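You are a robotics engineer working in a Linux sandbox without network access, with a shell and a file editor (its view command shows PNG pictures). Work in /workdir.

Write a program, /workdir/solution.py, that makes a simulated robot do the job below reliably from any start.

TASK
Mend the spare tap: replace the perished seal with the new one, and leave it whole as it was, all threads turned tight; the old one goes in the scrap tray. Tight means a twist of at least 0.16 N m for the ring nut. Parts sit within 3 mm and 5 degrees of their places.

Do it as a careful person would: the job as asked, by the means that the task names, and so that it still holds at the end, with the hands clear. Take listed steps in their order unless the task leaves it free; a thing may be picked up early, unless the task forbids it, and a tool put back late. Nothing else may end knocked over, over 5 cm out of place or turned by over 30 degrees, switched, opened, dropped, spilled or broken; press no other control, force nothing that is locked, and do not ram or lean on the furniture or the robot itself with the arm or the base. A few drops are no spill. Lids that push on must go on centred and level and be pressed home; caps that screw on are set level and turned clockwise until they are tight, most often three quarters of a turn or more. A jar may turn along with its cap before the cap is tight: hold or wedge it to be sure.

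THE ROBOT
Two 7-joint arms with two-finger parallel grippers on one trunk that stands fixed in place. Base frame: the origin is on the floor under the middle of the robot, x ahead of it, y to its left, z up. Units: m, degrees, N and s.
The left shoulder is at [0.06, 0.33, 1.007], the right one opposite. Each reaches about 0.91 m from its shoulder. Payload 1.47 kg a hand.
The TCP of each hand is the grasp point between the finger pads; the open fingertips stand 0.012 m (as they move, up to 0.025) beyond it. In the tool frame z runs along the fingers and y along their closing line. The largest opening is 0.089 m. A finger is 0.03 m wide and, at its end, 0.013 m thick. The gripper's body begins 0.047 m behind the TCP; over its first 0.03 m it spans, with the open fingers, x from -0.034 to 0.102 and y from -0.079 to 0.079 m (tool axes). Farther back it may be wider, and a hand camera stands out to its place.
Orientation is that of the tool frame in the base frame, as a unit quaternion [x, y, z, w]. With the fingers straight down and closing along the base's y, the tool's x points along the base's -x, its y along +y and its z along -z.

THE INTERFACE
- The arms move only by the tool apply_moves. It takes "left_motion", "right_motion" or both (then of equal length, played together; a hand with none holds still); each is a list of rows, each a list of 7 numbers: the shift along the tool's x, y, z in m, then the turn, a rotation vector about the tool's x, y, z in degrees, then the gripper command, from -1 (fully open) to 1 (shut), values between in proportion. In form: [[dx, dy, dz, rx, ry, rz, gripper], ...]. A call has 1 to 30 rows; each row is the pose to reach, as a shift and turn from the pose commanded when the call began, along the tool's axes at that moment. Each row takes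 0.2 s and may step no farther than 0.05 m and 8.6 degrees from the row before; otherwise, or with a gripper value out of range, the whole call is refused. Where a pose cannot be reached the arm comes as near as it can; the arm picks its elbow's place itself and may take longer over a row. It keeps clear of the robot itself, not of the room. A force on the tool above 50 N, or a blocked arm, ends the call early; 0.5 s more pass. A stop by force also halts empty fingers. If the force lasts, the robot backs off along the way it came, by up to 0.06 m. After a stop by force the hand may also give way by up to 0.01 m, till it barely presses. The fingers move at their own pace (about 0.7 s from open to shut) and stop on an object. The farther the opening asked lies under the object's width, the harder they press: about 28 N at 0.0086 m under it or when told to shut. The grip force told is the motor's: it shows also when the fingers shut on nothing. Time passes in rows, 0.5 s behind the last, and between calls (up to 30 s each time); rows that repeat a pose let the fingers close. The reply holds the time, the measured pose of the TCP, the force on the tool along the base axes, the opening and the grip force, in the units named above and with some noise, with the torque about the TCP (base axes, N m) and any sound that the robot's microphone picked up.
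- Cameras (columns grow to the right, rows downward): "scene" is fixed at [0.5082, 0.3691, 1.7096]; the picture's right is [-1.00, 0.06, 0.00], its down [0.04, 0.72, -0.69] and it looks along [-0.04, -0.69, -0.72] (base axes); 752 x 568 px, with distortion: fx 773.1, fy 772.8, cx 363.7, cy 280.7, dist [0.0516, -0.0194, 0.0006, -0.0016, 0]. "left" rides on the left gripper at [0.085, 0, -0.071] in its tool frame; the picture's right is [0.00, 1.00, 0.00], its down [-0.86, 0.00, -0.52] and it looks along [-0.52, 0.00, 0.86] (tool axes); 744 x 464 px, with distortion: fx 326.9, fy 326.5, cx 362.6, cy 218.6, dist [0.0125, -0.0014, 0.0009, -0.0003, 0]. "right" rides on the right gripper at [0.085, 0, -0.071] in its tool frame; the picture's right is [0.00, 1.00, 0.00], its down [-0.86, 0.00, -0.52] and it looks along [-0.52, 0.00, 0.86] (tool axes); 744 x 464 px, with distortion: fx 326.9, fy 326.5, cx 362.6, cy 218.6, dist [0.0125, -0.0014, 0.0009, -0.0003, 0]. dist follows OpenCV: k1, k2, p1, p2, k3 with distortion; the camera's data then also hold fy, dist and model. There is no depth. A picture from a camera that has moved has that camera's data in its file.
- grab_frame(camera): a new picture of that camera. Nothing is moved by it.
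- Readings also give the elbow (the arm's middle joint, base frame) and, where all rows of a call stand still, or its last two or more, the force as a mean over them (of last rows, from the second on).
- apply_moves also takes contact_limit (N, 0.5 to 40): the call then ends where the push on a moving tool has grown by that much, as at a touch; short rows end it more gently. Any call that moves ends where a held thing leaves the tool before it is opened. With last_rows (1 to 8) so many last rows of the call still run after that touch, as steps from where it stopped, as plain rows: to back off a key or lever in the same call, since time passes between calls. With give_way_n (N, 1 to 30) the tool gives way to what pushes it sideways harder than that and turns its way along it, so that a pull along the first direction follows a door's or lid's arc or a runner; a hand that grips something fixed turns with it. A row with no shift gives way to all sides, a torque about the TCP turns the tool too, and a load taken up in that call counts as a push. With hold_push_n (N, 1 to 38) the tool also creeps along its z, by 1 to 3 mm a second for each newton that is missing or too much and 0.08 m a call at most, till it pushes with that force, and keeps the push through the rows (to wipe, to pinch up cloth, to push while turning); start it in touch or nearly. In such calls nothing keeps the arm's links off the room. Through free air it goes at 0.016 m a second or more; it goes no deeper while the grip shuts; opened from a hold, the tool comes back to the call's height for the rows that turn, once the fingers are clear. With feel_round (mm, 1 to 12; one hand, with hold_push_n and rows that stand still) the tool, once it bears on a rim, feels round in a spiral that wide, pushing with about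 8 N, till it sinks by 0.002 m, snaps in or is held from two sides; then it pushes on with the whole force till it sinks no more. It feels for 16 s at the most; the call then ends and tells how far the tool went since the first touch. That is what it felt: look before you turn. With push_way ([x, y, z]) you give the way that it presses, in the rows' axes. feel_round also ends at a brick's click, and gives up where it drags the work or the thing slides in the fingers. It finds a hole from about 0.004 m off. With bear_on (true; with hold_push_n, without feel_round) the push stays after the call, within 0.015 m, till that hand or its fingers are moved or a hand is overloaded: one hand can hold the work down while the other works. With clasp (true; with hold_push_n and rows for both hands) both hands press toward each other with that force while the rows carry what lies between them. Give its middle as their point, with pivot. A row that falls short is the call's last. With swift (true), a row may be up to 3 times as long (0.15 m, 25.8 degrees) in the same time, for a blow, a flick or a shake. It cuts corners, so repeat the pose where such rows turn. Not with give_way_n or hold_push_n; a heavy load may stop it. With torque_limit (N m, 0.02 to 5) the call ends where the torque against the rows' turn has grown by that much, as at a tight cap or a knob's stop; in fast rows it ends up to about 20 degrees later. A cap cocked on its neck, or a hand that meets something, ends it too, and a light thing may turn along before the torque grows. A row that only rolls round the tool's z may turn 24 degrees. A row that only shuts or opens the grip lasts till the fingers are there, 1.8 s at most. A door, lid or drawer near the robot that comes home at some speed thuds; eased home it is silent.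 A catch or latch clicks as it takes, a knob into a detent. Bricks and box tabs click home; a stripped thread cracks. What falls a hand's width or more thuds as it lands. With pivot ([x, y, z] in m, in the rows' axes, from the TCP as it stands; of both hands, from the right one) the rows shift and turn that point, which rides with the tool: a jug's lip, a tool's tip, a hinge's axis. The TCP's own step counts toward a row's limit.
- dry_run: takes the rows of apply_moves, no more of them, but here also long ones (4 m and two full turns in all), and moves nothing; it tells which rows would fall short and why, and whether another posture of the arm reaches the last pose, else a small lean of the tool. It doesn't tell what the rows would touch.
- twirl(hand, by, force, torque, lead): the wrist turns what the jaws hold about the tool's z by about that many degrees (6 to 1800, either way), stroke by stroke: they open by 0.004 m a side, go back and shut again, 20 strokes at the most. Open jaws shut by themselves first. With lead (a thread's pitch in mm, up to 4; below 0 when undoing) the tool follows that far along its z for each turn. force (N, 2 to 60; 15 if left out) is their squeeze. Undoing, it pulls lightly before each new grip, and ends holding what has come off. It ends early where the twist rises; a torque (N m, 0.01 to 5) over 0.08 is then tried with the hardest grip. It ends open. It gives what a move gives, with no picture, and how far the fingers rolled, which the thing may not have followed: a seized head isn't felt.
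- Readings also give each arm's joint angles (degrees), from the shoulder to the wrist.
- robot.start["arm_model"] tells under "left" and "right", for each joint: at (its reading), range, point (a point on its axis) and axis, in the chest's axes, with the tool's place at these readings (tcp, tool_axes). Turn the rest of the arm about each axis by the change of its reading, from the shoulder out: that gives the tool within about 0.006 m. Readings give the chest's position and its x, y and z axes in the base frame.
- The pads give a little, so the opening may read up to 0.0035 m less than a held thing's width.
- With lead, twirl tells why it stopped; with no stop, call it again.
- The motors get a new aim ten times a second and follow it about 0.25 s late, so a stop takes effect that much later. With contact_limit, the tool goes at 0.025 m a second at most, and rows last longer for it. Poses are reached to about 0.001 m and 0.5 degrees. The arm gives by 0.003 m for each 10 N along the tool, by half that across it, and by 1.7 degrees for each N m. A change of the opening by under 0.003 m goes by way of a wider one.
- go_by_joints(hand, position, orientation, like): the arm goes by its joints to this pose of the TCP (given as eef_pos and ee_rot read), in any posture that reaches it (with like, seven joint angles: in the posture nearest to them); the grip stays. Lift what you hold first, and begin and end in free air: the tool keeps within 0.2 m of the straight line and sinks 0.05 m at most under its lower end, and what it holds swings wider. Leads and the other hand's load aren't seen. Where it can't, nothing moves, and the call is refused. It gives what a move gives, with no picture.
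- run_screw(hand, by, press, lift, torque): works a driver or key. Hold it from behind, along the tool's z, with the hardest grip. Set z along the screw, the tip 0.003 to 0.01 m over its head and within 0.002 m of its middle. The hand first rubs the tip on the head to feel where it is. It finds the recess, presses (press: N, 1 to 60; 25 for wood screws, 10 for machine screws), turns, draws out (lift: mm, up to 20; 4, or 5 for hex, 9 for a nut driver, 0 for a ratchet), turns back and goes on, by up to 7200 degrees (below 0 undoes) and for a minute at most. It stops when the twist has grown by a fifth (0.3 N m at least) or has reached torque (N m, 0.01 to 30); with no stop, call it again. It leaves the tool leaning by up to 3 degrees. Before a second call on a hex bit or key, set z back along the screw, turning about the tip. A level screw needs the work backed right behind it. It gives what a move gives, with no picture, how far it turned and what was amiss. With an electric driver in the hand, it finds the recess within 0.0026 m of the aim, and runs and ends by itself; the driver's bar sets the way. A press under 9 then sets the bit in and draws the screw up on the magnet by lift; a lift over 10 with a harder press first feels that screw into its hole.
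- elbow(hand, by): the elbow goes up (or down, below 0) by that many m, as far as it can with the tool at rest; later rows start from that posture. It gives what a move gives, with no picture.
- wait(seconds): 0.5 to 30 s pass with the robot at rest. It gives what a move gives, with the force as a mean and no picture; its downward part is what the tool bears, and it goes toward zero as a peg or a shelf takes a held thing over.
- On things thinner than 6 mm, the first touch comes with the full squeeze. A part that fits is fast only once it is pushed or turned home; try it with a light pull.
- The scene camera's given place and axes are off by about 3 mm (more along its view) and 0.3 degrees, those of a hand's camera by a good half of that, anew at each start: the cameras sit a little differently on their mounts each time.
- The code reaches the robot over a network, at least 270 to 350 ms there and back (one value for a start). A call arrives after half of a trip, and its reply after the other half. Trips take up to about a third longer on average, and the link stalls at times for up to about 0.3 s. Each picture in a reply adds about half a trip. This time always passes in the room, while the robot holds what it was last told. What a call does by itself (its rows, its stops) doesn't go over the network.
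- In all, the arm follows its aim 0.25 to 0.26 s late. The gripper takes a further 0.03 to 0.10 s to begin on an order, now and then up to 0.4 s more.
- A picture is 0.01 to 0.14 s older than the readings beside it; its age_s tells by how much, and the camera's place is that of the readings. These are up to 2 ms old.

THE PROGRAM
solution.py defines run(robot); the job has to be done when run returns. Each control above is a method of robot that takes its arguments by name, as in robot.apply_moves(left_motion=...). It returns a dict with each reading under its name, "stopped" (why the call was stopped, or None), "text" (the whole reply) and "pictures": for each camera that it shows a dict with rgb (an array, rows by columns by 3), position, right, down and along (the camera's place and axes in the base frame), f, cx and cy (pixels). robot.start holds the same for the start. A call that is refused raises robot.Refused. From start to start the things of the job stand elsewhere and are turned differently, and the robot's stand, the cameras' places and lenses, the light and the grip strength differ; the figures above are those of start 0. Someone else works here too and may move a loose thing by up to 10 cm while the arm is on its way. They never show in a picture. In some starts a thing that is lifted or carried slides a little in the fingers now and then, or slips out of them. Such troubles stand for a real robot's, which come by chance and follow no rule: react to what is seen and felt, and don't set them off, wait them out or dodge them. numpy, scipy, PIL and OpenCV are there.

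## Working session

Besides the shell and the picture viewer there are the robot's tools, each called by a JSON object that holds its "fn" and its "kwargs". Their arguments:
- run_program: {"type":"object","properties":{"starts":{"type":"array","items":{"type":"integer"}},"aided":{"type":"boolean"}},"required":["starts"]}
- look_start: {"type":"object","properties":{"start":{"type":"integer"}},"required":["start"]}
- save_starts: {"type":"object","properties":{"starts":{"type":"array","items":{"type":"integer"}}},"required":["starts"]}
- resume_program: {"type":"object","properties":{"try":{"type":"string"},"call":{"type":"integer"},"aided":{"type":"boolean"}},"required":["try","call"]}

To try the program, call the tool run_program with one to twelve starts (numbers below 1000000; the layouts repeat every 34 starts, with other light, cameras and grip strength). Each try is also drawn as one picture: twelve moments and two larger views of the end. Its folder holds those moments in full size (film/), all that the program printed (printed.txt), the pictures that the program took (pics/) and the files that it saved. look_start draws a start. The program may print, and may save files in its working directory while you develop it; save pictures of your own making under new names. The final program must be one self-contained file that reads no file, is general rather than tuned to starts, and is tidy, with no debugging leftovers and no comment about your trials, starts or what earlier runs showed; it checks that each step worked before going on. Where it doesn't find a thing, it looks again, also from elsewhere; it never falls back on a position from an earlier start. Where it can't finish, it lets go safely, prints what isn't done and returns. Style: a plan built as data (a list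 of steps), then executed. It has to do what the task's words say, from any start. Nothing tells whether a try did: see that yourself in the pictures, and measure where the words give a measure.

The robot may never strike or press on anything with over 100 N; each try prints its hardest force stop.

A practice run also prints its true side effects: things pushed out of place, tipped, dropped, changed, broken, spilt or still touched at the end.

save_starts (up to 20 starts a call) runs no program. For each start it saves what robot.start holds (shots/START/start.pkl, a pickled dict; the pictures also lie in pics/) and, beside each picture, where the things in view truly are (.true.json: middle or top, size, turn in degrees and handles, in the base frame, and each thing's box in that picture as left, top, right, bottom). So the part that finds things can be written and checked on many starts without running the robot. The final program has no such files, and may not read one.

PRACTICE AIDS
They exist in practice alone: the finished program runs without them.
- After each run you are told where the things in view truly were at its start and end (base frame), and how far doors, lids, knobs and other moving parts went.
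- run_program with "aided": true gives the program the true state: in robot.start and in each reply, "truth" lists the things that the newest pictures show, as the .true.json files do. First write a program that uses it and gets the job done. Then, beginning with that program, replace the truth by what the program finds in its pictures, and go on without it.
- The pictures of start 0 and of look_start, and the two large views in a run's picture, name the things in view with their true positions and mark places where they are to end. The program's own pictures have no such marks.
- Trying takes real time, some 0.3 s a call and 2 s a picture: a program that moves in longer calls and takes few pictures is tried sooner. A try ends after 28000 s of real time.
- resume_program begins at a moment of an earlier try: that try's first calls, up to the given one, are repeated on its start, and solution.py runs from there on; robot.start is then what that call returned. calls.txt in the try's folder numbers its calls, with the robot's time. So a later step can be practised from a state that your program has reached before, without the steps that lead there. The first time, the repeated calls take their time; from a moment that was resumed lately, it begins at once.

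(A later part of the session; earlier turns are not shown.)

```bash
cd /workdir; cat src/c_parts.py src/d_arm.py
```

```text
# ---------------------------------------------------------------- the tap and its parts

@dataclass(eq=False)
class Thing:
    """Something on the worktop. Its frame lies at the bottom of its bore, with x along its lever or tube."""

    name: str
    shape: Shape
    bulk: list              # upright columns (x, y, radius, top) that enclose it
    width: float = 0.0      # where the fingers hold it
    bite: float = 0.0       # height of the fingertips over its underside
    seat: float = 0.0       # height of its place on the tap over the worktop
    round: bool = True
    rests: list = field(default_factory=lambda: [np.eye(4)])    # the ways it can lie, the upright one first
    snaps: bool = False     # whether it is a push fit
    close_up: Shape = None  # a finer shape, if more shows of it in the fingers
    pose: np.ndarray = None
    yaw: float = 0.0        # its heading on the tap

    @property
    def middle(self):
        return apply(self.pose, self.shape.middle)

    @property
    def tipped(self):
        return tilt_of(self.pose) > 40

    def columns(self, where):
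        """Upright columns (x, y, radius, top) in the base frame that enclose the thing at that pose."""
        if tilt_of(where) > 40:
            return np.insert(apply(where, self.shape.spots[:120]) + UP * 0.002, 2, 0.005, 1)
        bulk = np.array(self.bulk)
        tops = apply(where, bulk[:, [0, 1, 3]])
        return np.c_[tops[:, :2], bulk[:, 2], tops[:, 2] + bulk[:, 2] * np.sin(np.radians(tilt_of(where)))]


POST_TOP, SPINDLE_TOP = 0.133, 0.167
THREAD_PITCH, THREAD_LENGTH, TIGHT = 0.0015, 0.009, 0.16
TUBE_RISE, TUBE_GRIP = 17, np.array([0.055, 0, 0.030])
TRAY_HALF, TRAY_FLOOR, TRAY_RIM = (0.06, 0.045), 0.004, 0.022


def ring(colour, inner, outer, height):
    return colour, lathe((inner, 0.5), (outer, 0.5), (outer, height), (inner, height))


def tap_body():
    shape = Shape(("red", lathe((0, 3), (53.5, 3), (53.5, 13), (45, 22), (33.5, 25), (33.5, 36), (0, 36))),
                  ("chrome", lathe((0, 36), (24, 36), (24, 60), (0, 60))),
                  ("brass", lathe((0, 60), (15.5, 60), (15.5, 112), (17, 112), (17, 133), (0, 133))),
                  ("blue", lathe((0, 133), (14.5, 133), (14.5, 143.5), (0, 143.5))),
                  ("white", block((-4.4, -4.4, 143.5), (4.4, 4.4, 168))))
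    bulk = [(0, 0, 0.056, 0.03), (0, 0, 0.033, 0.04), (0, 0, 0.024, 0.06), (0, 0, 0.017, 0.143), (0, 0, 0.007, SPINDLE_TOP),
            (-0.06, 0, 0.007, 0.025), *((-0.074, y, 0.007, 0.025) for y in (0, -0.014, -0.028, -0.042))]
    return Thing("tap", shape, bulk, round=False)


def scrap_tray():
    angles = np.add.outer([0, 90, 180, 270], [0, 30, 60, 90]).ravel()
    corners = np.repeat([[1, 1, 0], [-1, 1, 0], [-1, -1, 0], [1, -1, 0]], 4, 0) * [0.0485, 0.0335, 0]
    outer, inner = corners + heading(angles) * 0.0115, corners + heading(angles) * 0.0085
    rows = [outer / 100, outer, outer + UP * TRAY_RIM, inner + UP * TRAY_RIM, inner + UP * 0.006, inner / 100 + UP * 0.004]
    rim = np.linspace(outer, np.roll(outer, 1, 0), 17).reshape(-1, 3)
    bulk = [(x, y, 0.004, TRAY_RIM) for x, y, _ in rim[np.unique(np.rint(rim / 0.005), axis=0, return_index=True)[1]]]
    return Thing("scrap tray", Shape(("yellow", np.array(rows))), bulk, round=False)


def grounded(shape, axes):
    """The pose that has a shape, so turned, touch a level floor under its middle."""
    return pose(np.r_[-(axes @ shape.middle)[:2], -(shape.faces @ axes[2]).min()], axes)


def lying(shape, *downs):
    """Poses of a shape on the floor, with each of these directions of it pointing down."""
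    return [grounded(shape, Rotation.align_vectors(-UP, down)[0].as_matrix()) for down in downs]


def plain_ring(name, colour, bite, seat, inner=18, outer=24, height=8):
    shape = Shape(ring(colour, inner, outer, height))
    return Thing(name, shape, [(0, 0, outer / 1000, height / 1000)], outer / 500, bite, seat,
                 rests=[np.eye(4), *lying(shape, (0, 1, 0))])


def handle_shape(slope, lever):
    dot = lathe((0, 25), (2.3, 25), (2.3, 26), (0, 26), sides=12)
    return Shape(("chrome", lathe((0, 0), (19, 0), (18.3, 21.5), (9, 24.3), (0, 25.3))),
                 ("chrome", apply(nudge([0.012, 0, 0, 0, -slope, 0]), lever)),
                 ("blue", dot + [0, 0.004, 0]), ("red", dot - [0, 0.004, 0]))


def make_parts():
    handle = handle_shape(7.7, block((0, -8, 17.5), (77, 8, 22.5)))
    shroud = Shape((["white"] + ["chrome"] * 3 + ["white"] * 3,
                    lathe((25.5, 0), (28, 0), (28, 25), (22, 31), (8.5, 31), (8.5, 26), (25.5, 22))))
    spout = Shape(ring("chrome", 18, 24.5, 42), ("chrome", pipe(10.5, (22, 0, 20.5), (63, 0, 23.5))),
                  ("chrome", pipe(10.5, (59, 0, 22.7), (140.5, 0, 55.3), round_end=True)),
                  ("chrome", pipe(11, (140.5, 0, 15), (140.5, 0, 47))))
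    lever = [(x, 0, 0.012, 0.033) for x in (0.025, 0.042, 0.059, 0.076)]
    tube = [(x, 0, 0.012, 0.026 + 0.3 * x) for x in np.arange(0.035, 0.145, 0.015)]
    parts = [
        Thing("handle", handle, [(0, 0, 0.019, 0.03), *lever], 0.038, 0.003, 0.153, False,
              lying(handle, (0, 0, -1), (0.13, 1, 0), (0.13, -1, 0), (-0.08, 0, 1), (0.36, 0, -1)), snaps=True,
              close_up=handle_shape(8.6, block((0, -8.3, 17.2), (77, 8.3, 22.2), chamfer=1.45))),
        Thing("shroud", shroud, [(0, 0, 0.028, 0.031)], 0.056, 0.005, 0.120,
              rests=lying(shroud, (0, 0, -1), (0, 0, 1), (0, 1, 0)), snaps=True),
        plain_ring("ring nut", "brass", 0.003, 0.1185, 18.2, 23, 14),
        plain_ring("slip ring", "white", 0.0015, 0.110),
        Thing("spout", spout, [(0, 0, 0.0245, 0.042), *tube], 0.021, 0.0, 0.068, False,
              lying(spout, (0.12, 0, -1), (0.1, 1, 0), (0.1, -1, 0), (-0.145, 0, 1))),
        plain_ring("old seal", "brown", 0.0012, 0.060),
        plain_ring("new seal", "blue", 0.0015, 0.060),
    ]
    return {part.name: part for part in parts}


def grips(part):
    """Ways to hold an upright part: (cost, tool pose in the part's frame)."""
    if part.name == "spout":
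        tube = turn([0, -TUBE_RISE, 0])[:, 0]
        for roll in 0, -12, 12, -24, 24:
            yield abs(roll) * 2e-4, pose(TUBE_GRIP, turn(tube * roll)) @ tool(UP * 0.014, 180)
        return
    ways = product(range(0, 360, 15), (0, 15, 30, 55)) if part.round else product((0, -20, 20), (0, -20, 20))
    for yaw, lean in ways:
        # The fingers' lowest corner goes where the pads cover most of the part's flank.
        side = np.copysign(0.015, lean)
        corner = -0.004 / np.tan(np.radians(2 * lean)) if lean else -side
        at_corner = tool(heading(yaw) * corner + UP * part.bite, yaw, lean)
        cost = abs(lean) * 2e-4 + (0 if part.round else abs(yaw) * 3e-5)
        yield cost, at_corner @ pose([side, 0, -fingertip(part.width)])


def pinches(part):
    """Ways to take hold of a part that has fallen over: (width, tool pose in the part's frame)."""
    if part.name == "handle":
        places = [(0.005, [0.046, 0, 0.025], turn([0, -7.7, 0]) @ turn([90, 0, 0])), (part.width, UP * 0.012, np.eye(3))]
    elif part.name == "spout":
        places = [(part.width, TUBE_GRIP, turn([0, -TUBE_RISE, 0]) @ turn([spin, 0, 0])) for spin in range(0, 180, 15)]
    else:
        places = [(part.width, part.shape.middle * [0, 0, 0.8], turn(UP * spin)) for spin in range(0, 180, 10)]
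    for (width, centre, axes), flip, pitch in product(places, (0, 180), range(0, 360, 12)):
        grip = pose(centre, axes @ turn([0, pitch, 0]) @ turn(UP * flip)) @ pose(UP * (0.008 - fingertip(width)))
        x, y, z = apply(np.linalg.inv(grip), part.shape.spots).T
        beside = (abs(x) < 0.018) & (abs(y) > width / 2 + 0.003) & (z < fingertip(width) + 0.003)
        if not beside.any() and z.min() > -0.04:
            yield width, grip


# ---------------------------------------------------------------- the arm

WIDEST = 0.089


def fingertip(opening):
    """How far the fingertips stand beyond the TCP; they swing on links of 55 mm."""
    return np.sqrt(0.055 ** 2 - (opening / 2 - 0.009) ** 2) - 0.030


@lru_cache
def hand_points(opening):
    """Points that fill the hand, in the tool frame."""
    gap = opening / 2
    halves = [
        ((-0.015, 0.015), (gap, gap + 0.013), (-0.015, fingertip(opening))),
        ((-0.018, 0.018), (gap, gap + 0.032), (-0.047, -0.018)),
        ((-0.034, 0.034), (0, 0.06 + 0.2 * opening), (-0.13, -0.047)),
        ((0.073, 0.112), (0, 0.022), (-0.10, -0.06)),
        ((-0.065, 0.08), (0, 0.03), (-0.13, -0.087)),
        ((-0.05, 0.05), (0, 0.05), (-0.22, -0.13)),
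    ]
    points = []
    for box in halves:
        spacing = 0.008 if box[2][1] > 0 else 0.014 if box[2][1] > -0.08 else 0.03
        ticks = [np.linspace(low, high, int(np.ceil((high - low) / spacing)) + 1) for low, high in box]
        points += [point for point in product(*ticks) if any(v in ends for v, ends in zip(point, box))]
    return np.r_[points, np.multiply(points, [1, -1, 1])]


@lru_cache(4)
def finger_shape(opening):
    gap, tip = opening * 500, fingertip(opening) * 1000
    halves = [block((-15, gap, -18), (15, gap + 13, tip)), block((-17, gap, -55), (17, gap + 30, -18))]
    return Shape(*(("black", rows) for half in halves for rows in (half, half * [-1, -1, 1])))


class Arm:
    """One arm. It keeps track of the commanded pose, from which all rows count."""

    ROLL_LIMIT = 168

    def __init__(self, robot, side):
        self.robot, self.side, self.reply = robot, side, robot.start
        self.model = {name: np.array(value) for name, value in robot.start["arm_model"][side].items()}
        self.chest = pose(robot.start["chest position"], np.transpose(robot.start["chest axes"]))
        self.shoulder = apply(self.chest, self.model["point"][1])
        self.hand_sign = 1 if side == "right" else -1
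        self.aim = self.measured
        self.command = -1.0
        self.camera = np.linalg.inv(self.measured) @ View(robot.start["pictures"][side]).given
        self.mount = np.eye(4)
        self.snapped = False        # whether a push fit was last heard to take rather than to let go

    def reading(self, name):
        return np.array(self.reply[f"{self.side}_{name}"])

    @property
    def measured(self):
        return pose(self.reading("eef_pos"), Rotation.from_quat(self.reading("ee_rot")).as_matrix())

    @property
    def opening(self):
        return float(self.reading("opening"))

    @property
    def force(self):
        return self.reading("mean force" if f"{self.side}_mean force" in self.reply else "force")

    @property
    def wrist_roll(self):
        """The last joint's angle, clockwise from above."""
        return self.hand_sign * self.reading("joint angles")[6]

    def azimuth(self, position):
        return bearing(position - self.shoulder)

    def twist(self, target):
        """The hand's yaw against the plane of the arm, which the last joint has to supply."""
        return wrap(swing_and_yaw(target)[1] - self.azimuth(target[:3, 3]))

    def wrist(self, target):
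        """The wrist's centre: behind the hand and set off towards the shoulder."""
        along = target[:3, 2]
        behind = target[:3, 3] - 0.247 * along
        aside = self.shoulder - behind - along * (along @ (self.shoulder - behind))
        return behind + 0.076 * aside / np.linalg.norm(aside)

    def stretch(self, target):
        """How far the wrist has to be from the shoulder; at 0.649 the arm is straight."""
        return np.linalg.norm(self.wrist(target) - self.shoulder)

    def reaches(self, target):
        wrist = self.wrist(target) - self.shoulder
        return (np.linalg.norm(wrist) < 0.64 and np.hypot(*wrist[:2]) > 0.17
                and abs(self.twist(target)) < self.ROLL_LIMIT)

    def drawn_in(self, target):
        """The pose moved towards the shoulder until the arm is long enough for it."""
        for _ in range(40):
            if self.stretch(target) > 0.64:
                target = pose(heading(self.azimuth(target[:3, 3])) * -0.005) @ target
        return target

    def look(self):
        """A picture from the hand's camera, placed by the arm's own readings so that eye and hand agree."""
        self.reply = {**self.reply, **self.robot.grab_frame(camera=self.side)}
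        view = View(self.reply["pictures"][self.side])
        view.hand, view.opening = self.measured, self.opening
        view.given = view.hand @ self.camera
        view.pose = view.given @ self.mount
        return view

    def send(self, rows, **options):
        """Plays rows; tells whether a limit given in the options ended them."""
        motion = [[float(value) for value in (*row, self.command)] for row in rows]
        self.reply = self.robot.apply_moves(**{f"{self.side}_motion": motion}, **options)
        stopped, last = self.reply["stopped"], np.array(rows[-1])
        for sound in re.findall(r"\b(snap|pop)\b", self.reply["text"]):
            self.snapped = sound == "snap"
        if stopped and "contact_limit" in options and "row's line" in stopped:
            reached = six_of(np.linalg.inv(self.aim) @ self.measured)
            last *= reached[:3] @ last[:3] / (last[:3] @ last[:3])
            self.aim = self.aim @ nudge(last)
            return True
        self.aim = self.aim @ nudge(last)
        error = six_of(np.linalg.inv(self.aim) @ self.measured)
        astray = np.linalg.norm(error[:3]) > 0.012 or np.linalg.norm(error[3:]) > 5
        if stopped or astray or "hold_push_n" in options:
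            self.aim = self.measured
        elif len(rows) > 2 and np.allclose(rows[-1], rows[-3]) and np.linalg.norm(self.force) < 3:
            self.aim = self.aim @ nudge(0.4 * error)
        if stopped and "torque_limit" in options and "torque grew" in stopped:
            return True
        if stopped or (astray and not options):
            raise Setback(stopped or "the arm fell short")
        return False

    def between(self, start, end, pace):
        """Poses from start to end, turning the way that the last joint allows."""
        (swing, yaw), (last_swing, _) = swing_and_yaw(start), swing_and_yaw(end)
        way = end[:3, 3] - start[:3, 3]
        by = self.twist(end) - self.twist(start) + self.azimuth(end[:3, 3]) - self.azimuth(start[:3, 3])
        count = int(max(np.linalg.norm(way) / pace, (abs(by) + np.linalg.norm(last_swing - swing)) / 8)) + 1
        return [pose(start[:3, 3] + t * way, turn(swing + t * (last_swing - swing))) @ tool(0, yaw + t * by)
                for t in np.arange(1, count + 1) / count]

    def path(self, targets, pace):
        return [each for start, end in zip([self.aim, *targets], targets) for each in self.between(start, end, pace)]

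    def play(self, poses, rest, **options):
        poses = poses + poses[-1:] * rest
        while poses:
            rows = [six_of(np.linalg.inv(self.aim) @ each) for each in poses[:30]]
            rows = list(takewhile(lambda row: np.linalg.norm(row[3:]) < 165, rows))
            if self.send(rows, **options):
                return True
            poses = poses[len(rows):]
        return False

    def move(self, *targets, pace=0.03, rest=2, **options):
        return self.play(self.path(targets, pace), rest, **options)

    def feel(self, target, limit):
        """Moves gently; tells whether something stopped the hand."""
        return self.move(target, pace=0.004, contact_limit=limit)

    def slide(self, target, limit, slack=0.0):
        """Moves gently to within slack of a pose and goes on after a graze; tells whether the hand jammed."""
        for _ in range(8):
            before = self.measured
            if not self.feel(target, limit) or np.linalg.norm((target - self.measured)[:3, 3]) < slack:
                return False
            if np.linalg.norm((self.measured - before)[:3, 3]) < 0.0012:
                break
        return True

    def feel_round(self):
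        """Pushes down and feels round in a spiral for the way in."""
        self.send([np.zeros(6)] * 2, hold_push_n=8, feel_round=4, push_way=(-self.aim[2, :3]).tolist())

    def roll(self, degrees, advance=0.0, pace=23, **options):
        """Turns clockwise about the tool's axis while advancing along it."""
        count = int(abs(degrees) / pace) + 1
        shares = [*np.arange(1, count + 1) / count, 1, 1]
        return self.send([np.array([0, 0, advance, 0, 0, degrees]) * share for share in shares], **options)

    def ask_opening(self, opening):
        self.command = float(np.clip(1 - 2 * opening / WIDEST, -1, 1))

    def set_opening(self, opening):
        self.ask_opening(opening)
        self.send([np.zeros(6)])

    def change_posture(self, target, like):
        orientation = Rotation.from_matrix(target[:3, :3]).as_quat()
        self.reply = self.robot.go_by_joints(hand=self.side, position=target[:3, 3].tolist(),
                                             orientation=orientation.tolist(), like=[float(q) for q in like])
        self.aim = self.measured
        if self.reply["stopped"]:
            raise Setback(self.reply["stopped"])

    def linkage(self, joints):
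        """The tool's pose, its Jacobian and a point of each joint at these readings."""
        model, link, points, axes = self.model, self.chest, [], []
        for point, axis, change in zip(model["point"], model["axis"], joints - model["at"]):
            points.append(apply(link, point))
            axes.append(link[:3, :3] @ axis)
            swing = turn(axis * change)
            link = link @ pose(point - swing @ point, swing)
        hand = link @ pose(model["tcp"], model["tool_axes"].T)
        return hand, np.c_[np.cross(axes, hand[:3, 3] - points), axes].T, np.array(points)

    def follow(self, joints, target, rounds=3):
        """The joints that reach the target with the least movement, as the arm's own control finds them."""
        for _ in range(rounds):
            hand, jacobian, _ = self.linkage(joints)
            error = np.r_[target[:3, 3] - hand[:3, 3], cv2.Rodrigues(target[:3, :3] @ hand[:3, :3].T)[0].ravel()]
            change = np.degrees(jacobian.T @ np.linalg.solve(jacobian @ jacobian.T + 1e-5 * np.eye(6), error))
            joints = joints + change / max(1, abs(change).max() / 15)
        return joints

    def strays(self, joints):
        """By how much a posture misses having the elbow up and no farther out than the shoulder, and the roll in range."""
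        elbow, wrist = self.linkage(joints)[2][[3, 5]] - self.shoulder
        out, aside = -self.hand_sign * elbow[1], abs(elbow @ heading(bearing(wrist) + 90))
        return np.maximum([3 * (out - 0.025), aside - 0.09, (abs(joints[6]) - 172) / 200], 0).sum()

    def swivels(self, joints):
        """Runs of postures that swing the elbow ever farther round, either way, with the tool at rest."""
        for sense in 1, -1:
            steps = [joints]
            for _ in range(7):
                jacobian = self.linkage(steps[-1])[1]
                way = np.array([(-1) ** k * np.linalg.det(np.delete(jacobian, k, 1)) for k in range(7)])
                steps = [*steps, self.follow(steps[-1] + sense * 15 * way / abs(way).max(), self.aim)]
                yield steps

    def tuck(self, path):
        """Swings the elbow to where it will stray least along a path; tells for how many of its poses that will do."""
        def forecast(joints):
            return np.array([self.strays(each) for each in accumulate(path, self.follow, initial=joints)])

        def cost(steps):
            ahead = np.average(forecast(steps[-1]), weights=0.9 ** np.arange(len(path) + 1))
            return ahead + 5e-4 * len(steps) + max(map(self.strays, steps))

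        here, now = self.aim, self.reading("joint angles")
        if forecast(now).max() > 0.005:
            with suppress(self.robot.Refused):
                for joints in min([now], *self.swivels(now), key=cost)[1:]:
                    self.change_posture(here, joints)
        ahead = forecast(self.reading("joint angles"))
        return max(4, sum(np.maximum.accumulate(ahead[1:]) < ahead[0] + 0.02))

    def glide(self, *targets, pace, rest=2):
        """Moves through free air, minding the elbow on the way and for a descent at the end."""
        path = self.path(targets, pace)
        while path:
            count = self.tuck([*path, raised(path[-1], -0.07)])
            self.play(path[:count], rest)
            path = path[count:]

    def unfold(self, target):
        """Goes to a pose with the elbow up and the last joint mid-range."""
        half = self.hand_sign * self.azimuth(target[:3, 3]) / 2
        self.change_posture(target, self.follow(np.array([half, -15, half, 80, 0, 90, 0]), target, 20))
```

```bash
cd /workdir; cat src/e_bench.py src/f_scout.py
```

```text
# ---------------------------------------------------------------- the bench

class Bench:
    """What is known of the things on the worktop, and how pictures put that right."""

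    def __init__(self):
        self.parts, self.tap, self.tray = make_parts(), tap_body(), scrap_tray()
        self.worktop = None

    @property
    def axis(self):
        """The point of the worktop under the tap's post."""
        return self.tap.pose[:3, 3]

    def things(self, *but):
        every = self.tap, self.tray, *self.parts.values()
        return [thing for thing in every if thing not in but and thing.pose is not None]

    def columns(self, *but):
        return np.concatenate([thing.columns(thing.pose) for thing in self.things(*but)])

    def seat(self, part):
        return upright(self.axis + UP * part.seat, part.yaw)

    def height(self, part):
        return part.pose[2, 3] - self.axis[2]

    def off_axis(self, thing):
        return np.inf if thing.pose is None else np.hypot(*(thing.pose[:3, 3] - self.axis)[:2])

    def on_post(self, part):
        return self.off_axis(part) < 0.025 and self.height(part) > 0.05

    def seated(self, part):
        """Whether the part lies level at its place; the nut may still be up on its thread."""
        slack = 0.0035 + THREAD_LENGTH * (part.name == "ring nut")
        return self.on_post(part) and tilt_of(part.pose) < 6 and self.height(part) < part.seat + slack

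    def in_tray(self, part):
        offset = apply(np.linalg.inv(self.tray.pose), part.middle)
        return (abs(offset[:2]) < np.subtract(TRAY_HALF, 0.02)).all() and offset[2] < 0.015

    def screens(self, view, thing):
        """Everything else that may hide a thing in a view, as (shape, pose)."""
        return [(each.shape, each.pose) for each in self.things(thing)] + [(finger_shape(view.opening), view.hand)]

    def settle(self, views, thing, where, spread, axes=np.eye(3), shape=None):
        """Fits a thing near a pose; spread is the doubt in mm and degrees."""
        spread = np.multiply(spread, [0.001] * 3 + [1] * 3)
        return fit(views, shape or thing.shape, where, spread, lambda view: self.screens(view, thing), axes)

    def accept(self, thing, sightings, least=0.6):
        """Believes the best sighting if it is convincing."""
        note_sighting(thing, max(sightings, key=lambda sighting: sighting.merit, default=None))
        convincing = [sighting for sighting in sightings if sighting.merit > least and sighting.edges > 0.55 * least]
        if convincing:
            thing.pose = max(convincing, key=lambda sighting: sighting.merit).pose
        return bool(convincing)

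    # ------------------------------------------------------------ on the worktop

    def on_worktop(self, views, thing, where):
        """A sighting near a pose on the worktop; the thing may also lean on something."""
        turns = 0 if thing.round and abs(where[2, 2]) > 0.9 else 3
        flat = self.settle(views, thing, where, [2.5, 2.5, 0.7, 0, 0, turns])
        if flat.edges > 0.5 or flat.merit < 0.35:
            return flat
        leaning = self.settle(views, thing, raised(flat.pose, 0.003), [3, 3, 3, 8, 8, turns])
        return leaning if leaning.edges > flat.edges + 0.12 and self.possible(thing, leaning.pose) else flat

    def possible(self, thing, where):
        """Whether a thing can lie there: neither in the air, nor in the worktop, nor beyond its edge."""
        lowest = apply(where, thing.shape.faces)[..., 2].min() - self.axis[2]
        within = self.worktop is None or self.worktop.read(self.worktop.margin, apply(where, thing.shape.middle)) > -0.03
        return within and -0.003 < lowest < 0.04

    def search(self, views, thing, starts, reach, step, count):
        """Whether the pictures show the thing within reach of one of these poses, leaving out all that is known."""
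        def known(view):
            faces = np.concatenate([apply(where, shape.faces) for shape, where in self.screens(view, thing)])
            return faces[faces[..., 2].max(1) > self.axis[2] + 0.007]

        likely = candidates([view.without(known(view)) for view in views], thing.shape, starts, reach, step)
        likely = (where for where in likely if self.possible(thing, where))
        return self.accept(thing, [self.on_worktop(views, thing, where) for where in islice(likely, count)])

    def seek(self, views, thing, centre, reach):
        """Whether the pictures show the thing, lying in any way, round that point of the worktop."""
        views = [view for view in views if view.shows(centre)]
        starts = [upright(centre, yaw) @ rest for rest in thing.rests
                  for yaw in ([0] if thing.round and abs(rest[2, 2]) > 0.9 else range(0, 360, 6))]
        return bool(views) and self.search(views, thing, starts, reach, 0.005, 8)

    def confirm(self, views, thing):
        """Whether the pictures show the thing where it is thought to be."""
        if self.on_post(thing):
            return self.accept(thing, [self.settle(views, thing, thing.pose, [0.7, 0.7, 1, 0, 0, 3 * (not thing.round)])])
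        return thing.pose is not None and self.search(views, thing, [thing.pose], 0.008, 0.002, 1)

    # ------------------------------------------------------------ on the post

    def along_post(self, views, part):
        """Whether the pictures show the part on the post, at its place or caught higher up."""
        yaw, turns = (0, 0) if part.round else (bearing(part.pose[:3, 0]), 3)
        home = self.settle(views, part, upright(self.axis + UP * part.seat, yaw), [0.7, 0.7, 1, 0, 0, turns])
        starts = [upright(self.axis + UP * height, yaw) @ pose(axes=turn(heading(way) * tilt))
                  for height in np.arange(part.seat + 0.003, SPINDLE_TOP + 0.004, 0.004)
                  for tilt, way in ((0, 0), *product([15], range(0, 360, 60)))]
        caught = [self.settle(views, part, where, [1.5, 1.5, 2, 5, 5, turns])
                  for where in islice(candidates(views, part.shape, starts, 0.005), 4)]
        caught = [each for each in caught if each.merit > home.merit + 0.12 and each.pose[2, 3] > home.pose[2, 3] + 0.003]
        return self.accept(part, [home, *caught])

    def sight_heading(self, views, part):
        """Whether the pictures show which way the seated spout or handle points."""
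        starts = [self.seat(part) @ upright(0, yaw) for yaw in range(0, 360, 5)]
        where = next(candidates(views, part.shape, starts, 0))
        return self.accept(part, [self.settle(views, part, where, [0.7, 0.7, 0.7, 0, 0, 2])])

    def sight_post(self, view, held):
        """Moves the tap, with what is on it, to where this picture shows the top of its post."""
        top = UP * POST_TOP
        sighting = self.settle([view], self.tap, self.tap.pose, [1, 1, 0, 0.3, 0.3, 0])
        shift = (apply(sighting.pose, top) - apply(self.tap.pose, top)) * [1, 1, 0]
        note_post(self, shift, sighting)
        if sighting.edges > 0.25 and np.linalg.norm(shift) < 0.004:
            for thing in self.tap, *filter(self.on_post, self.things(self.tap, held)):
                thing.pose = pose(shift) @ thing.pose

    def in_fingers(self, view, part, gripped):
        """Whether the picture shows the held part, which may have slid or tipped from where it was gripped."""
        def settle(*spread):
            return self.settle([view], part, gripped, spread, view.hand[:3, :3], part.close_up)

        turns = 2 * (not part.round)
        steady = settle(1.5, 0.7, 1, 0, 0, turns)
        sizes = [2.5] if steady.edges > 0.5 else [2.5, 5, 8]
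        slid = [settle(size, 0.7, size, size / 2, 2 * size, turns * size / 2) for size in sizes]
        slid = [each for each in slid if each.edges > steady.edges + 0.03
                and np.linalg.norm(six_of(np.linalg.inv(steady.pose) @ each.pose) * ([1200] * 3 + [1] * 3)) > 4.2]
        return self.accept(part, [steady, *slid], least=0.53)

    def take_stock(self, views, stand):
        """Finds the tap with the parts on it and the things beside it, and maps the worktop."""
        parts = self.parts
        self.tap.pose = upright(stand)
        for name, spread in ("tap", 5), ("shroud", 1.5):
            thing = parts.get(name, self.tap)
            sighting = self.settle(views, thing, self.seat(thing), [spread, spread, 0, 0, 0, 0])
            self.tap.pose = raised(sighting.pose, -thing.seat)
        for part in parts.values():
            if part.round and part.name != "new seal":
                part.pose = self.seat(part)
        for part in parts["handle"], parts["spout"]:
            if not self.sight_heading(views, part):
                raise Setback(f"the tap's {part.name} is not to be seen")
            part.yaw = bearing(part.pose[:3, 0])
            part.pose = self.seat(part)
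        self.tap.pose = upright(self.axis, parts["spout"].yaw)
        points = grid(self.axis + UP * 0.008, 0.4, 0.004)
        for thing in self.tray, parts["new seal"]:
            shades = np.sort([view.sample(view.tints[thing.shape.colours[0]], points) for view in views], 0)
            peak = points.reshape(-1, 3)[blur(shades[-3], 5).argmax()]
            self.seek(views, thing, peak - UP * 0.008, 0.03)
        self.worktop = Worktop(views, self.axis)


# ---------------------------------------------------------------- finding room and finding things

@dataclass
class Option:
    """One way of doing something: the poses that the hand must take, and how its fingers stand."""

    cost: float
    hands: list
    width: float
    play: float = 0.014
    room: float = -np.inf


class Scout:
    """Moves the working arm about the bench without touching anything, and looks for things."""

    def __init__(self, robot):
        self.bench = Bench()
        self.arms = [Arm(robot, side) for side in ("left", "right")]
        self.held = self.hold = None    # the part in the fingers and its pose in the tool frame
        self.width = 0.056              # of the part that the fingers hold, held last or are about to hold
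        self.stances = []               # where pictures have been taken from
        self.choice = np.eye(4)         # the hand's pose that was chosen last
        self.failures = []              # the poses so chosen when the step in hand went wrong

    @property
    def wary(self):
        return bool(self.failures)

    def gaps(self, points, but=None):
        """How far each point is beside and above each column."""
        columns = self.bench.columns(but, self.held)
        return cdist(points[:, :2], columns[:, :2]) - columns[:, 2], points[:, None, 2] - columns[:, 3]

    def clearance(self, hand, opening, but):
        """The room round the hand; coming over ground that is merely unknown weighs less than meeting a thing."""
        points, worktop = apply(hand, hand_points(opening)), self.bench.worktop
        forearm = self.arm.wrist(hand) + heading(self.arm.azimuth(hand[:3, 3]) - 90 * self.arm.hand_sign) * 0.11
        unknown = worktop.read(worktop.headroom, np.r_[points, [forearm]]).min() - 0.01
        return min(np.maximum(*self.gaps(points, but)).min(), max(unknown, unknown / 5))

    def over(self, hand):
        """The pose straight over this one from which the hand and its load can travel."""
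        points = hand_points(self.width)
        if self.held:
            points = np.r_[points, apply(self.hold, self.held.shape.spots)]
        points = apply(hand, points)
        beside, above = self.gaps(points)
        floor = self.bench.axis[2] + 0.078 - points[:, 2].min()
        return raised(hand, max(floor, (0.009 - above[beside < 0.05]).max(initial=0)))

    def usable(self, hand):
        return self.arm.reaches(hand) and self.arm.reaches(self.over(hand))

    def strain(self, hand):
        """A small cost that keeps the arm away from its limits."""
        return 0.002 * (self.arm.twist(hand) / 180) ** 2 + 0.1 * max(self.arm.stretch(hand) - 0.53, 0)

    def distrust(self, hand):
        """A cost for being like a pose that has led to a setback."""
        return sum(0.008 * np.exp(-(((hand - other) * [1, 1, 1, 12]) ** 2).sum()) for other in self.failures)

    def best(self, options, but, least=-np.inf):
        """The option that leaves the most room for the least cost; one without poses if none will do."""
        ample, top, chosen = 0.015, -np.inf, Option(0, [], self.width)
        for option in sorted(options, key=lambda option: option.cost):
            if ample - option.cost <= top:
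                break
            if all(map(self.usable, option.hands)):
                option.room = min(ample, *(self.clearance(hand, option.width + option.play, but) for hand in option.hands))
                worth = option.room + 3 * min(option.room, 0) - option.cost - self.distrust(option.hands[0])
                if worth > top and option.room > least:
                    top, chosen, self.choice = worth, option, option.hands[0]
        return chosen

    def travel(self, target):
        """Goes to a pose no higher than the things on the way make it necessary."""
        path = [self.arm.aim, *self.arm.between(self.arm.aim, target, 0.03)]
        level = np.array([each[2, 3] for each in path])
        needed = np.array([self.over(raised(each, self.bench.axis[2] - each[2, 3]))[2, 3] for each in path])
        needed[[0, -1]] = np.maximum(needed, level)[[0, -1]]
        heights = np.minimum(np.maximum.accumulate(needed), np.maximum.accumulate(needed[::-1])[::-1])
        way = [self.arm.drawn_in(raised(each, by)) for each, by in zip(path, heights - level)]
        if heights[0] > level[0] + 0.002:
            self.arm.move(way[0])
        self.arm.glide(*way[1:], target, pace=0.02 if self.held else 0.04)

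    def look(self):
        view = self.arm.look()
        self.stances.append(view.pose[:3, 3])
        if self.held:
            self.held.pose = view.hand @ self.hold
        return view

    def face(self, point, thing, leans=(0, 20, 40)):
        """Whether the camera could be brought to bear on that point, from a side not tried lately."""
        around = point + heading(np.arange(0, 360, 60)) * 0.045 + UP * 0.01
        ahead = np.array([0, -0.18, 1]) * (0.27 - 0.6 * (point - self.bench.axis)[2])
        options = []
        for yaw, lean in product(range(0, 360, 30), leans):
            hand = self.over(tool(point - apply(tool(0, yaw, lean) @ self.arm.camera, ahead), yaw, lean))
            eye = (hand @ self.arm.camera)[:3, 3]
            sights = np.linspace(around, eye, 25).reshape(-1, 3)
            blocked = (np.maximum(*self.gaps(sights, thing)).min(1) < 0).reshape(25, -1).any(0).mean()
            fresh = min([np.linalg.norm(eye - other) for other in self.stances[-5:]] + [0.12])
            options.append(Option(0.012 * blocked - 0.1 * fresh + 0.5 * self.strain(hand), [hand], self.width))
        hands = self.best(options, None, 0.005).hands
        if hands:
            self.travel(hands[0])
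        return bool(hands)

    def look_twice(self, point, thing, **how):
        return [self.look() for _ in range(2) if self.face(point, thing, **how)]

    def inspect(self, thing):
        """Whether a thing is where it is thought to be, or at least on the post if it was over that."""
        bench = self.bench
        if bench.confirm([self.look()], thing):
            return True
        if bench.off_axis(thing) > 0.06 or bench.height(thing) < 0.05:
            return False
        views = self.look_twice(bench.axis + UP * 0.12, thing, leans=(0, 55))
        return bool(views) and bench.along_post(views, thing)

    def hunt(self, thing):
        """Looks over ever farther patches of the worktop, from two sides each."""
        bench = self.bench
        last = bench.axis if thing.pose is None else np.r_[thing.middle[:2], bench.axis[2]]
        patches = sorted(grid(last, 0.4, 0.2).reshape(-1, 3), key=lambda patch: np.linalg.norm(patch - last))
        for patch in patches[:21]:
            if bench.worktop.read(bench.worktop.margin, patch) > -0.08:
                if bench.seek(self.look_twice(patch, thing), thing, patch, 0.125):
                    return
        if not bench.seated(thing):
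            raise Setback(f"the {thing.name} is nowhere to be seen")

    def locate(self, thing):
        if self.bench.seated(thing) and not self.wary:
            self.bench.sight_post(self.look(), None)
        elif not self.inspect(thing):
            self.hunt(thing)

    def arrive(self, thing, choose):
        """Goes over the hand's pose chosen for a thing, and chooses anew if the thing turns out to be elsewhere."""
        for _ in range(4):
            hand, was = choose(), thing.pose
            self.travel(self.over(hand))
            self.locate(thing)
            if abs(apply(thing.pose, thing.shape.spots) - apply(was, thing.shape.spots)).max() < 0.008:
                hand = thing.pose @ np.linalg.inv(was) @ hand
                self.travel(self.over(hand))
                return hand
        raise Setback(f"the {thing.name} is hard to make out")
```

```bash
cd /workdir; cat src/g_handler.py
```

```text
# ---------------------------------------------------------------- handling the parts

class Handler(Scout):
    """Takes parts up and puts them down, by sight and by touch."""

    def __init__(self, robot):
        super().__init__(robot)
        self.first_hold = None      # the part's pose in the tool frame when it was gripped
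        self.makeshift = False      # whether the grip is only good for standing the part up again
        self.berth = None           # the pose on the worktop that is kept for the spout

    def hand_for(self, where):
        """The hand's pose that has the held part at that pose."""
        return where @ np.linalg.inv(self.hold)

    @staticmethod
    def landing(part, hold, width):
        """The most upright pose on a level floor in which the hand can leave a part, and the tilt that remains."""
        goal = hold[:3, :3] @ part.rests[0][2, :3]
        ups = np.r_[[goal], unit(grid(-UP, 2.0, 0.2).reshape(-1, 3))]
        room = (hand_points(width) @ ups.T).min(0) - (apply(hold, part.shape.spots) @ ups.T).min(0)
        tilts = np.degrees(np.arccos(np.clip(ups @ goal, -1, 1)))
        index = np.argmin(tilts + 1e3 * (ups[:, 2] > -0.45) + 1e5 * np.maximum(-0.002 - room, 0))
        return lying(part.shape, -ups[index] @ hold[:3, :3])[0], tilts[index]

    def choose_grip(self, part):
        """The hand's pose for taking a part up; the fingers open for it with the next move."""
        def options(cost, width, hands):
            if apply(hands[0], hand_points(width))[:, 2].min() > self.bench.axis[2]:
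                for play, extra in (0.018, 0), (0.009, 0.006):
                    yield Option(cost + 0.2 * self.strain(hands[0]) + extra, hands, width, play)

        def proper():
            places = [part.pose] + ([] if part.round else [self.bench.seat(part)])
            for cost, grip in grips(part):
                yield from options(cost, part.width, [place @ grip for place in places])

        def makeshift():
            for width, grip in pinches(part):
                if (part.pose @ grip)[2, 2] < -0.5 and self.arm.reaches(part.pose @ grip):
                    yield from options(3e-4 * self.landing(part, np.linalg.inv(grip), width)[1], width, [part.pose @ grip])

        chosen, self.makeshift = self.best([] if part.tipped else proper(), part), False
        if chosen.room < -0.002 and not self.bench.seated(part):
            other = self.best(makeshift(), part)
            if other.room > chosen.room + 0.002:
                chosen, self.makeshift = other, True
        if not chosen.hands:
            raise Setback(f"the {part.name} is out of reach")
        self.width = chosen.width
        self.arm.ask_opening(chosen.width + chosen.play)
        return chosen.hands[0]

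    def choose_spot(self, part, hold, rest):
        """The hand's pose that leaves a part so held on bare worktop, well apart from everything else."""
        bench, spout = self.bench, self.bench.parts["spout"]
        kept_free = [] if part is spout else [spout.columns(bench.seat(spout)), spout.columns(self.berth)]
        columns, bulk = np.concatenate([bench.columns(part), *kept_free]), np.array(part.bulk)

        def margin(points):
            return bench.worktop.read(bench.worktop.margin, points)

        def space(points):
            beside = cdist(points[:, :2], columns[:, :2]) - columns[:, 2]
            return np.minimum(beside.min(1), margin(points) - 0.015)

        def options(indices):
            for index, yaw in product(indices, range(0, 360, 30)):
                stand = upright(spots[index], yaw) @ rest
                hand = stand @ grip
                if self.arm.reaches(hand) and (part.round or tilt_of(rest) > 40 or self.arm.reaches(stand @ next_grip)):
                    room = (space(apply(stand, bulk[:, [0, 1, 3]])) - bulk[:, 2]).min()
                    if room > 0.012 and self.arm.stretch(raised(hand, 0.15)) < 0.635:
                        yield Option(costs[index] + 0.2 * max(0.055 - room, 0) + 0.5 * self.strain(hand), [hand], part.width, 0.018)

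        grip, next_grip = np.linalg.inv(hold), next(grips(part))[1]
        spots = grid(bench.axis, 0.36, 0.015).reshape(-1, 3)
        spots = spots[space(spots) > 0.025]
        far = np.linalg.norm((spots - self.arm.shoulder)[:, :2], axis=1) - 0.58
        costs = (0.05 * np.linalg.norm(spots - bench.axis, axis=1) + 0.1 * np.maximum(far, 0)
                 + 0.1 * np.maximum(0.15 - margin(spots), 0))
        likely = np.argsort(costs + 0.2 * np.maximum(0.08 - space(spots), 0))
        for start in range(0, len(likely), 300):
            for hand in self.best(options(likely[start:start + 300]), part, 0.002).hands:
                return hand
        raise Setback(f"there is no room for the {part.name}")

    def keep_berth(self):
        """Keeps a place free for the spout, which needs the most room and comes off late."""
        spout = self.bench.parts["spout"]
        hold = np.linalg.inv(next(grips(spout))[1])
        self.berth = self.choose_spot(spout, hold, spout.rests[0]) @ hold

    def choose_drop(self, part):
        """The hand's pose that leaves the held ring in the tray, dipped if the hand would meet the rim."""
        middle, options = self.bench.tray.pose[:3, 3] + UP * TRAY_FLOOR, []
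        for yaw, dip in product(range(0, 360, 15), range(0, 50, 10)):
            across = self.hand_for(upright(0, yaw))[:3, 1]
            stand = pose(middle + UP * part.width / 2 * np.sin(np.radians(dip)), turn(-across * dip) @ turn(UP * yaw))
            options.append(Option(dip * 1e-4 + self.strain(self.hand_for(stand)), [self.hand_for(stand)], self.width))
        chosen = self.best(options, part)
        if not chosen.hands:
            raise Setback("the scrap tray is out of reach")
        return chosen.hands[0]

    # ------------------------------------------------------------ gripping and letting go

    @property
    def gripping(self):
        return max(self.width - 0.007, 0.001) < self.arm.opening < self.width + 0.004

    def close_on(self, part, hand):
        """Shuts the fingers, which centre the part between them."""
        self.arm.set_opening(0)
        if not self.gripping:
            raise Setback(f"the fingers missed the {part.name}")
        self.held, self.hold = part, np.linalg.inv(self.arm.measured) @ part.pose
        self.hold[1, 3] = (np.linalg.inv(hand) @ part.pose)[1, 3]
        self.first_hold = self.hold

    def grip(self, part):
        hand = self.arrive(part, lambda: self.choose_grip(part))
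        if self.arm.aim[2, 3] > hand[2, 3] + 0.06:
            self.arm.move(raised(hand, 0.045), rest=0)
        if self.arm.feel(hand, 4) and self.arm.aim[2, 3] > hand[2, 3] + 0.003:
            raise Setback(f"something is in the way of the {part.name}")
        self.close_on(part, hand)

    def check_hold(self):
        self.held.pose = self.arm.measured @ self.hold
        if not self.gripping:
            raise Setback(f"the {self.held.name} slipped out of the fingers")

    def measure_hold(self):
        """Sees how the part lies in the fingers; gives the picture."""
        self.check_hold()
        view = self.look()
        if self.bench.in_fingers(view, self.held, view.hand @ self.first_hold):
            self.hold = np.linalg.inv(view.hand) @ self.held.pose
        pads = UP * (fingertip(self.width) - 0.005)
        slide = self.hold @ np.linalg.inv(self.first_hold)
        self.makeshift |= np.linalg.norm(apply(slide, pads) - pads) > 0.007 or np.linalg.norm(six_of(slide)[3:]) > 20
        note_hold(self, view)
        return view

    def release(self):
        part, self.held = self.held, None
        part.pose = self.arm.measured @ self.hold
        self.arm.set_opening(self.width + 0.014)
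        if self.makeshift:
            self.arm.move(self.arm.aim @ pose(UP * -0.035), pace=0.015)
        self.arm.move(self.over(self.arm.aim), pace=0.02)

    def set_down(self, hand):
        """Lowers the held part from over that pose of the hand until it touches, and lets go."""
        self.arm.move(raised(hand, 0.018), pace=0.02, rest=0)
        self.arm.feel(raised(hand, -0.008), 2.5)
        self.check_hold()
        if self.arm.aim[2, 3] > hand[2, 3] + 0.0055 and len(self.failures) < 3:
            raise Setback(f"the {self.held.name} touches down too early")
        self.release()

    def put_aside(self, part):
        rest, tilt = self.landing(part, self.hold, self.width)
        hand = self.choose_spot(part, self.hold, rest)
        self.travel(self.over(hand))
        self.set_down(hand)
        if tilt > 10:
            self.hunt(part)
        else:
            self.locate(part)

    # ------------------------------------------------------------ along the post

    def held_fast(self, pull):
        """Whether the gripped part resists a pull."""
        return self.arm.feel(raised(self.arm.aim, 0.008), pull)

    def centre_by_touch(self):
        """Brings the held part's bore midway between the places where it touches the post."""
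        for way in heading(swing_and_yaw(self.arm.aim)[1] + np.array([0, 90])):
            start, touches = self.arm.aim, []
            for side in 1, -1:
                self.arm.move(pose(way * side * 0.009) @ start, pace=0.002, contact_limit=1.5)
                touches.append((self.arm.measured - start)[:3, 3] @ way)
            note("   touches", np.multiply(touches, 1000))
            self.arm.move(pose(way * np.mean(touches)) @ start)

    def lift(self, part):
        if not self.bench.on_post(part):
            self.arm.move(self.over(self.arm.aim), pace=0.015)
            return
        if self.wary and not part.snaps and self.bench.seated(part):
            self.arm.move(raised(self.arm.aim, 0.003))
            self.centre_by_touch()
        if self.arm.slide(self.over(self.arm.aim), 30 if part.snaps else 6):
            raise Setback(f"the {part.name} catches on the post")

    def line_up(self, part, height):
        """Brings the held part over the post, by a picture that shows both; gives the hand's pose at that height."""
        def hand_at(yaw):
            return self.hand_for(upright(self.bench.axis + UP * height, yaw))

        yaws = range(0, 360, 15) if part.round else [part.yaw]
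        chosen = self.best([Option(self.strain(hand_at(yaw)), [hand_at(yaw)], self.width) for yaw in yaws], part)
        if not chosen.hands:
            self.makeshift = True
            raise Setback(f"the {part.name} cannot be put on in this grip")
        yaw, top = bearing((chosen.hands[0] @ self.hold)[:3, 0]), self.over(chosen.hands[0])
        beside = [self.over(pose(heading(swing_and_yaw(top)[1] + side) * 0.055) @ top) for side in (90, -90)]
        self.travel(min(beside, key=self.arm.stretch))
        self.bench.sight_post(self.measure_hold(), part)
        if self.makeshift:
            raise Setback(f"the {part.name} has shifted in the fingers")
        self.arm.move(self.over(hand_at(yaw)), pace=0.02)
        return hand_at(yaw)

    def thread_on(self, part, height):
        """Lowers the held part over the post, to that height or until it sits."""
        hand = self.line_up(part, height)
        note_aim(self, hand)
        if self.wary and not part.snaps and not self.arm.feel(raised(hand, POST_TOP + 0.004 - height), 2.5):
            self.centre_by_touch()
            hand = raised(self.arm.aim, (hand - self.arm.aim)[2, 3])
        if self.arm.slide(raised(hand, -0.004), 3.5, slack=0.0055) and self.wary and part.snaps:
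            self.arm.feel_round()
        note_aim(self, hand)
        self.check_hold()
        if self.bench.height(part) > height + 0.0032:
            raise Setback(f"the {part.name} catches on the post")

    def press_home(self, part):
        """Pushes, and harder if no snap is heard; the arm's give makes some 2 N of each millimetre."""
        for depth in 0.004, 0.009:
            start = self.arm.aim
            self.arm.move(raised(start, -depth), pace=0.002)
            self.arm.move(raised(start, -0.001), pace=0.002, rest=1)
            if self.arm.snapped:
                return
        raise Setback(f"the {part.name} does not snap on")

    # ------------------------------------------------------------ the thread

    def rewind(self, nut, end, height):
        """Lets go of the nut, rolls the wrist to one end of its range and grips again with the fingertips so high."""
        self.held = None
        self.arm.set_opening(nut.width + 0.012)
        self.arm.roll(end * self.arm.ROLL_LIMIT - self.arm.wrist_roll)
        nut.pose = upright(self.bench.axis + UP * self.bench.height(nut))
        hand = tool(self.bench.axis + UP * (height + fingertip(nut.width)), swing_and_yaw(self.arm.aim)[1])
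        self.arm.move(hand)
        self.close_on(nut, hand)

    def unscrew(self, nut):
        for stroke in range(12):
            if not self.held_fast(6):
                return
            self.rewind(nut, 1, self.bench.height(nut) + nut.bite)
            if stroke == 0:
                self.arm.roll(-20, pace=2)
            degrees = -self.arm.ROLL_LIMIT - self.arm.wrist_roll
            self.arm.roll(degrees, degrees / 360 * THREAD_PITCH)
            nut.pose = raised(nut.pose, -degrees / 360 * THREAD_PITCH)
        raise Setback("the ring nut does not come free")

    def snug(self):
        """Turns on by small steps; tells whether the twist rises well beyond what tight means."""
        twists = []
        while len(twists) < 20 and self.arm.wrist_roll < self.arm.ROLL_LIMIT + 2:
            self.arm.roll(2)
            twists.append(self.arm.reading("torque")[2])
            if len(twists) > 1 and not 0.06 < np.mean(twists[-2:]) < 1.5 * TIGHT:
                return np.mean(twists[-2:]) > TIGHT
        return len(twists) > 10 and np.mean(twists[-6:]) > 1.2 * TIGHT

    def screw_on(self, nut):
        """One stroke, slow near the thread's end; tells whether the nut has come tight."""
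        self.rewind(nut, -1, nut.seat + 0.0045)
        for _ in range(8):
            start = self.arm.wrist_roll
            if start > self.arm.ROLL_LIMIT - 25:
                break
            pace = 23 if self.bench.height(nut) > nut.seat + 0.0035 else 6.2
            degrees = min(self.arm.ROLL_LIMIT - start, 27.5 * pace)
            stopped = self.arm.roll(degrees, pace=pace, hold_push_n=3, torque_limit=0.1)
            nut.pose = raised(nut.pose, (start - self.arm.wrist_roll) / 360 * THREAD_PITCH)
            if stopped and self.snug():
                return True
        return False
```

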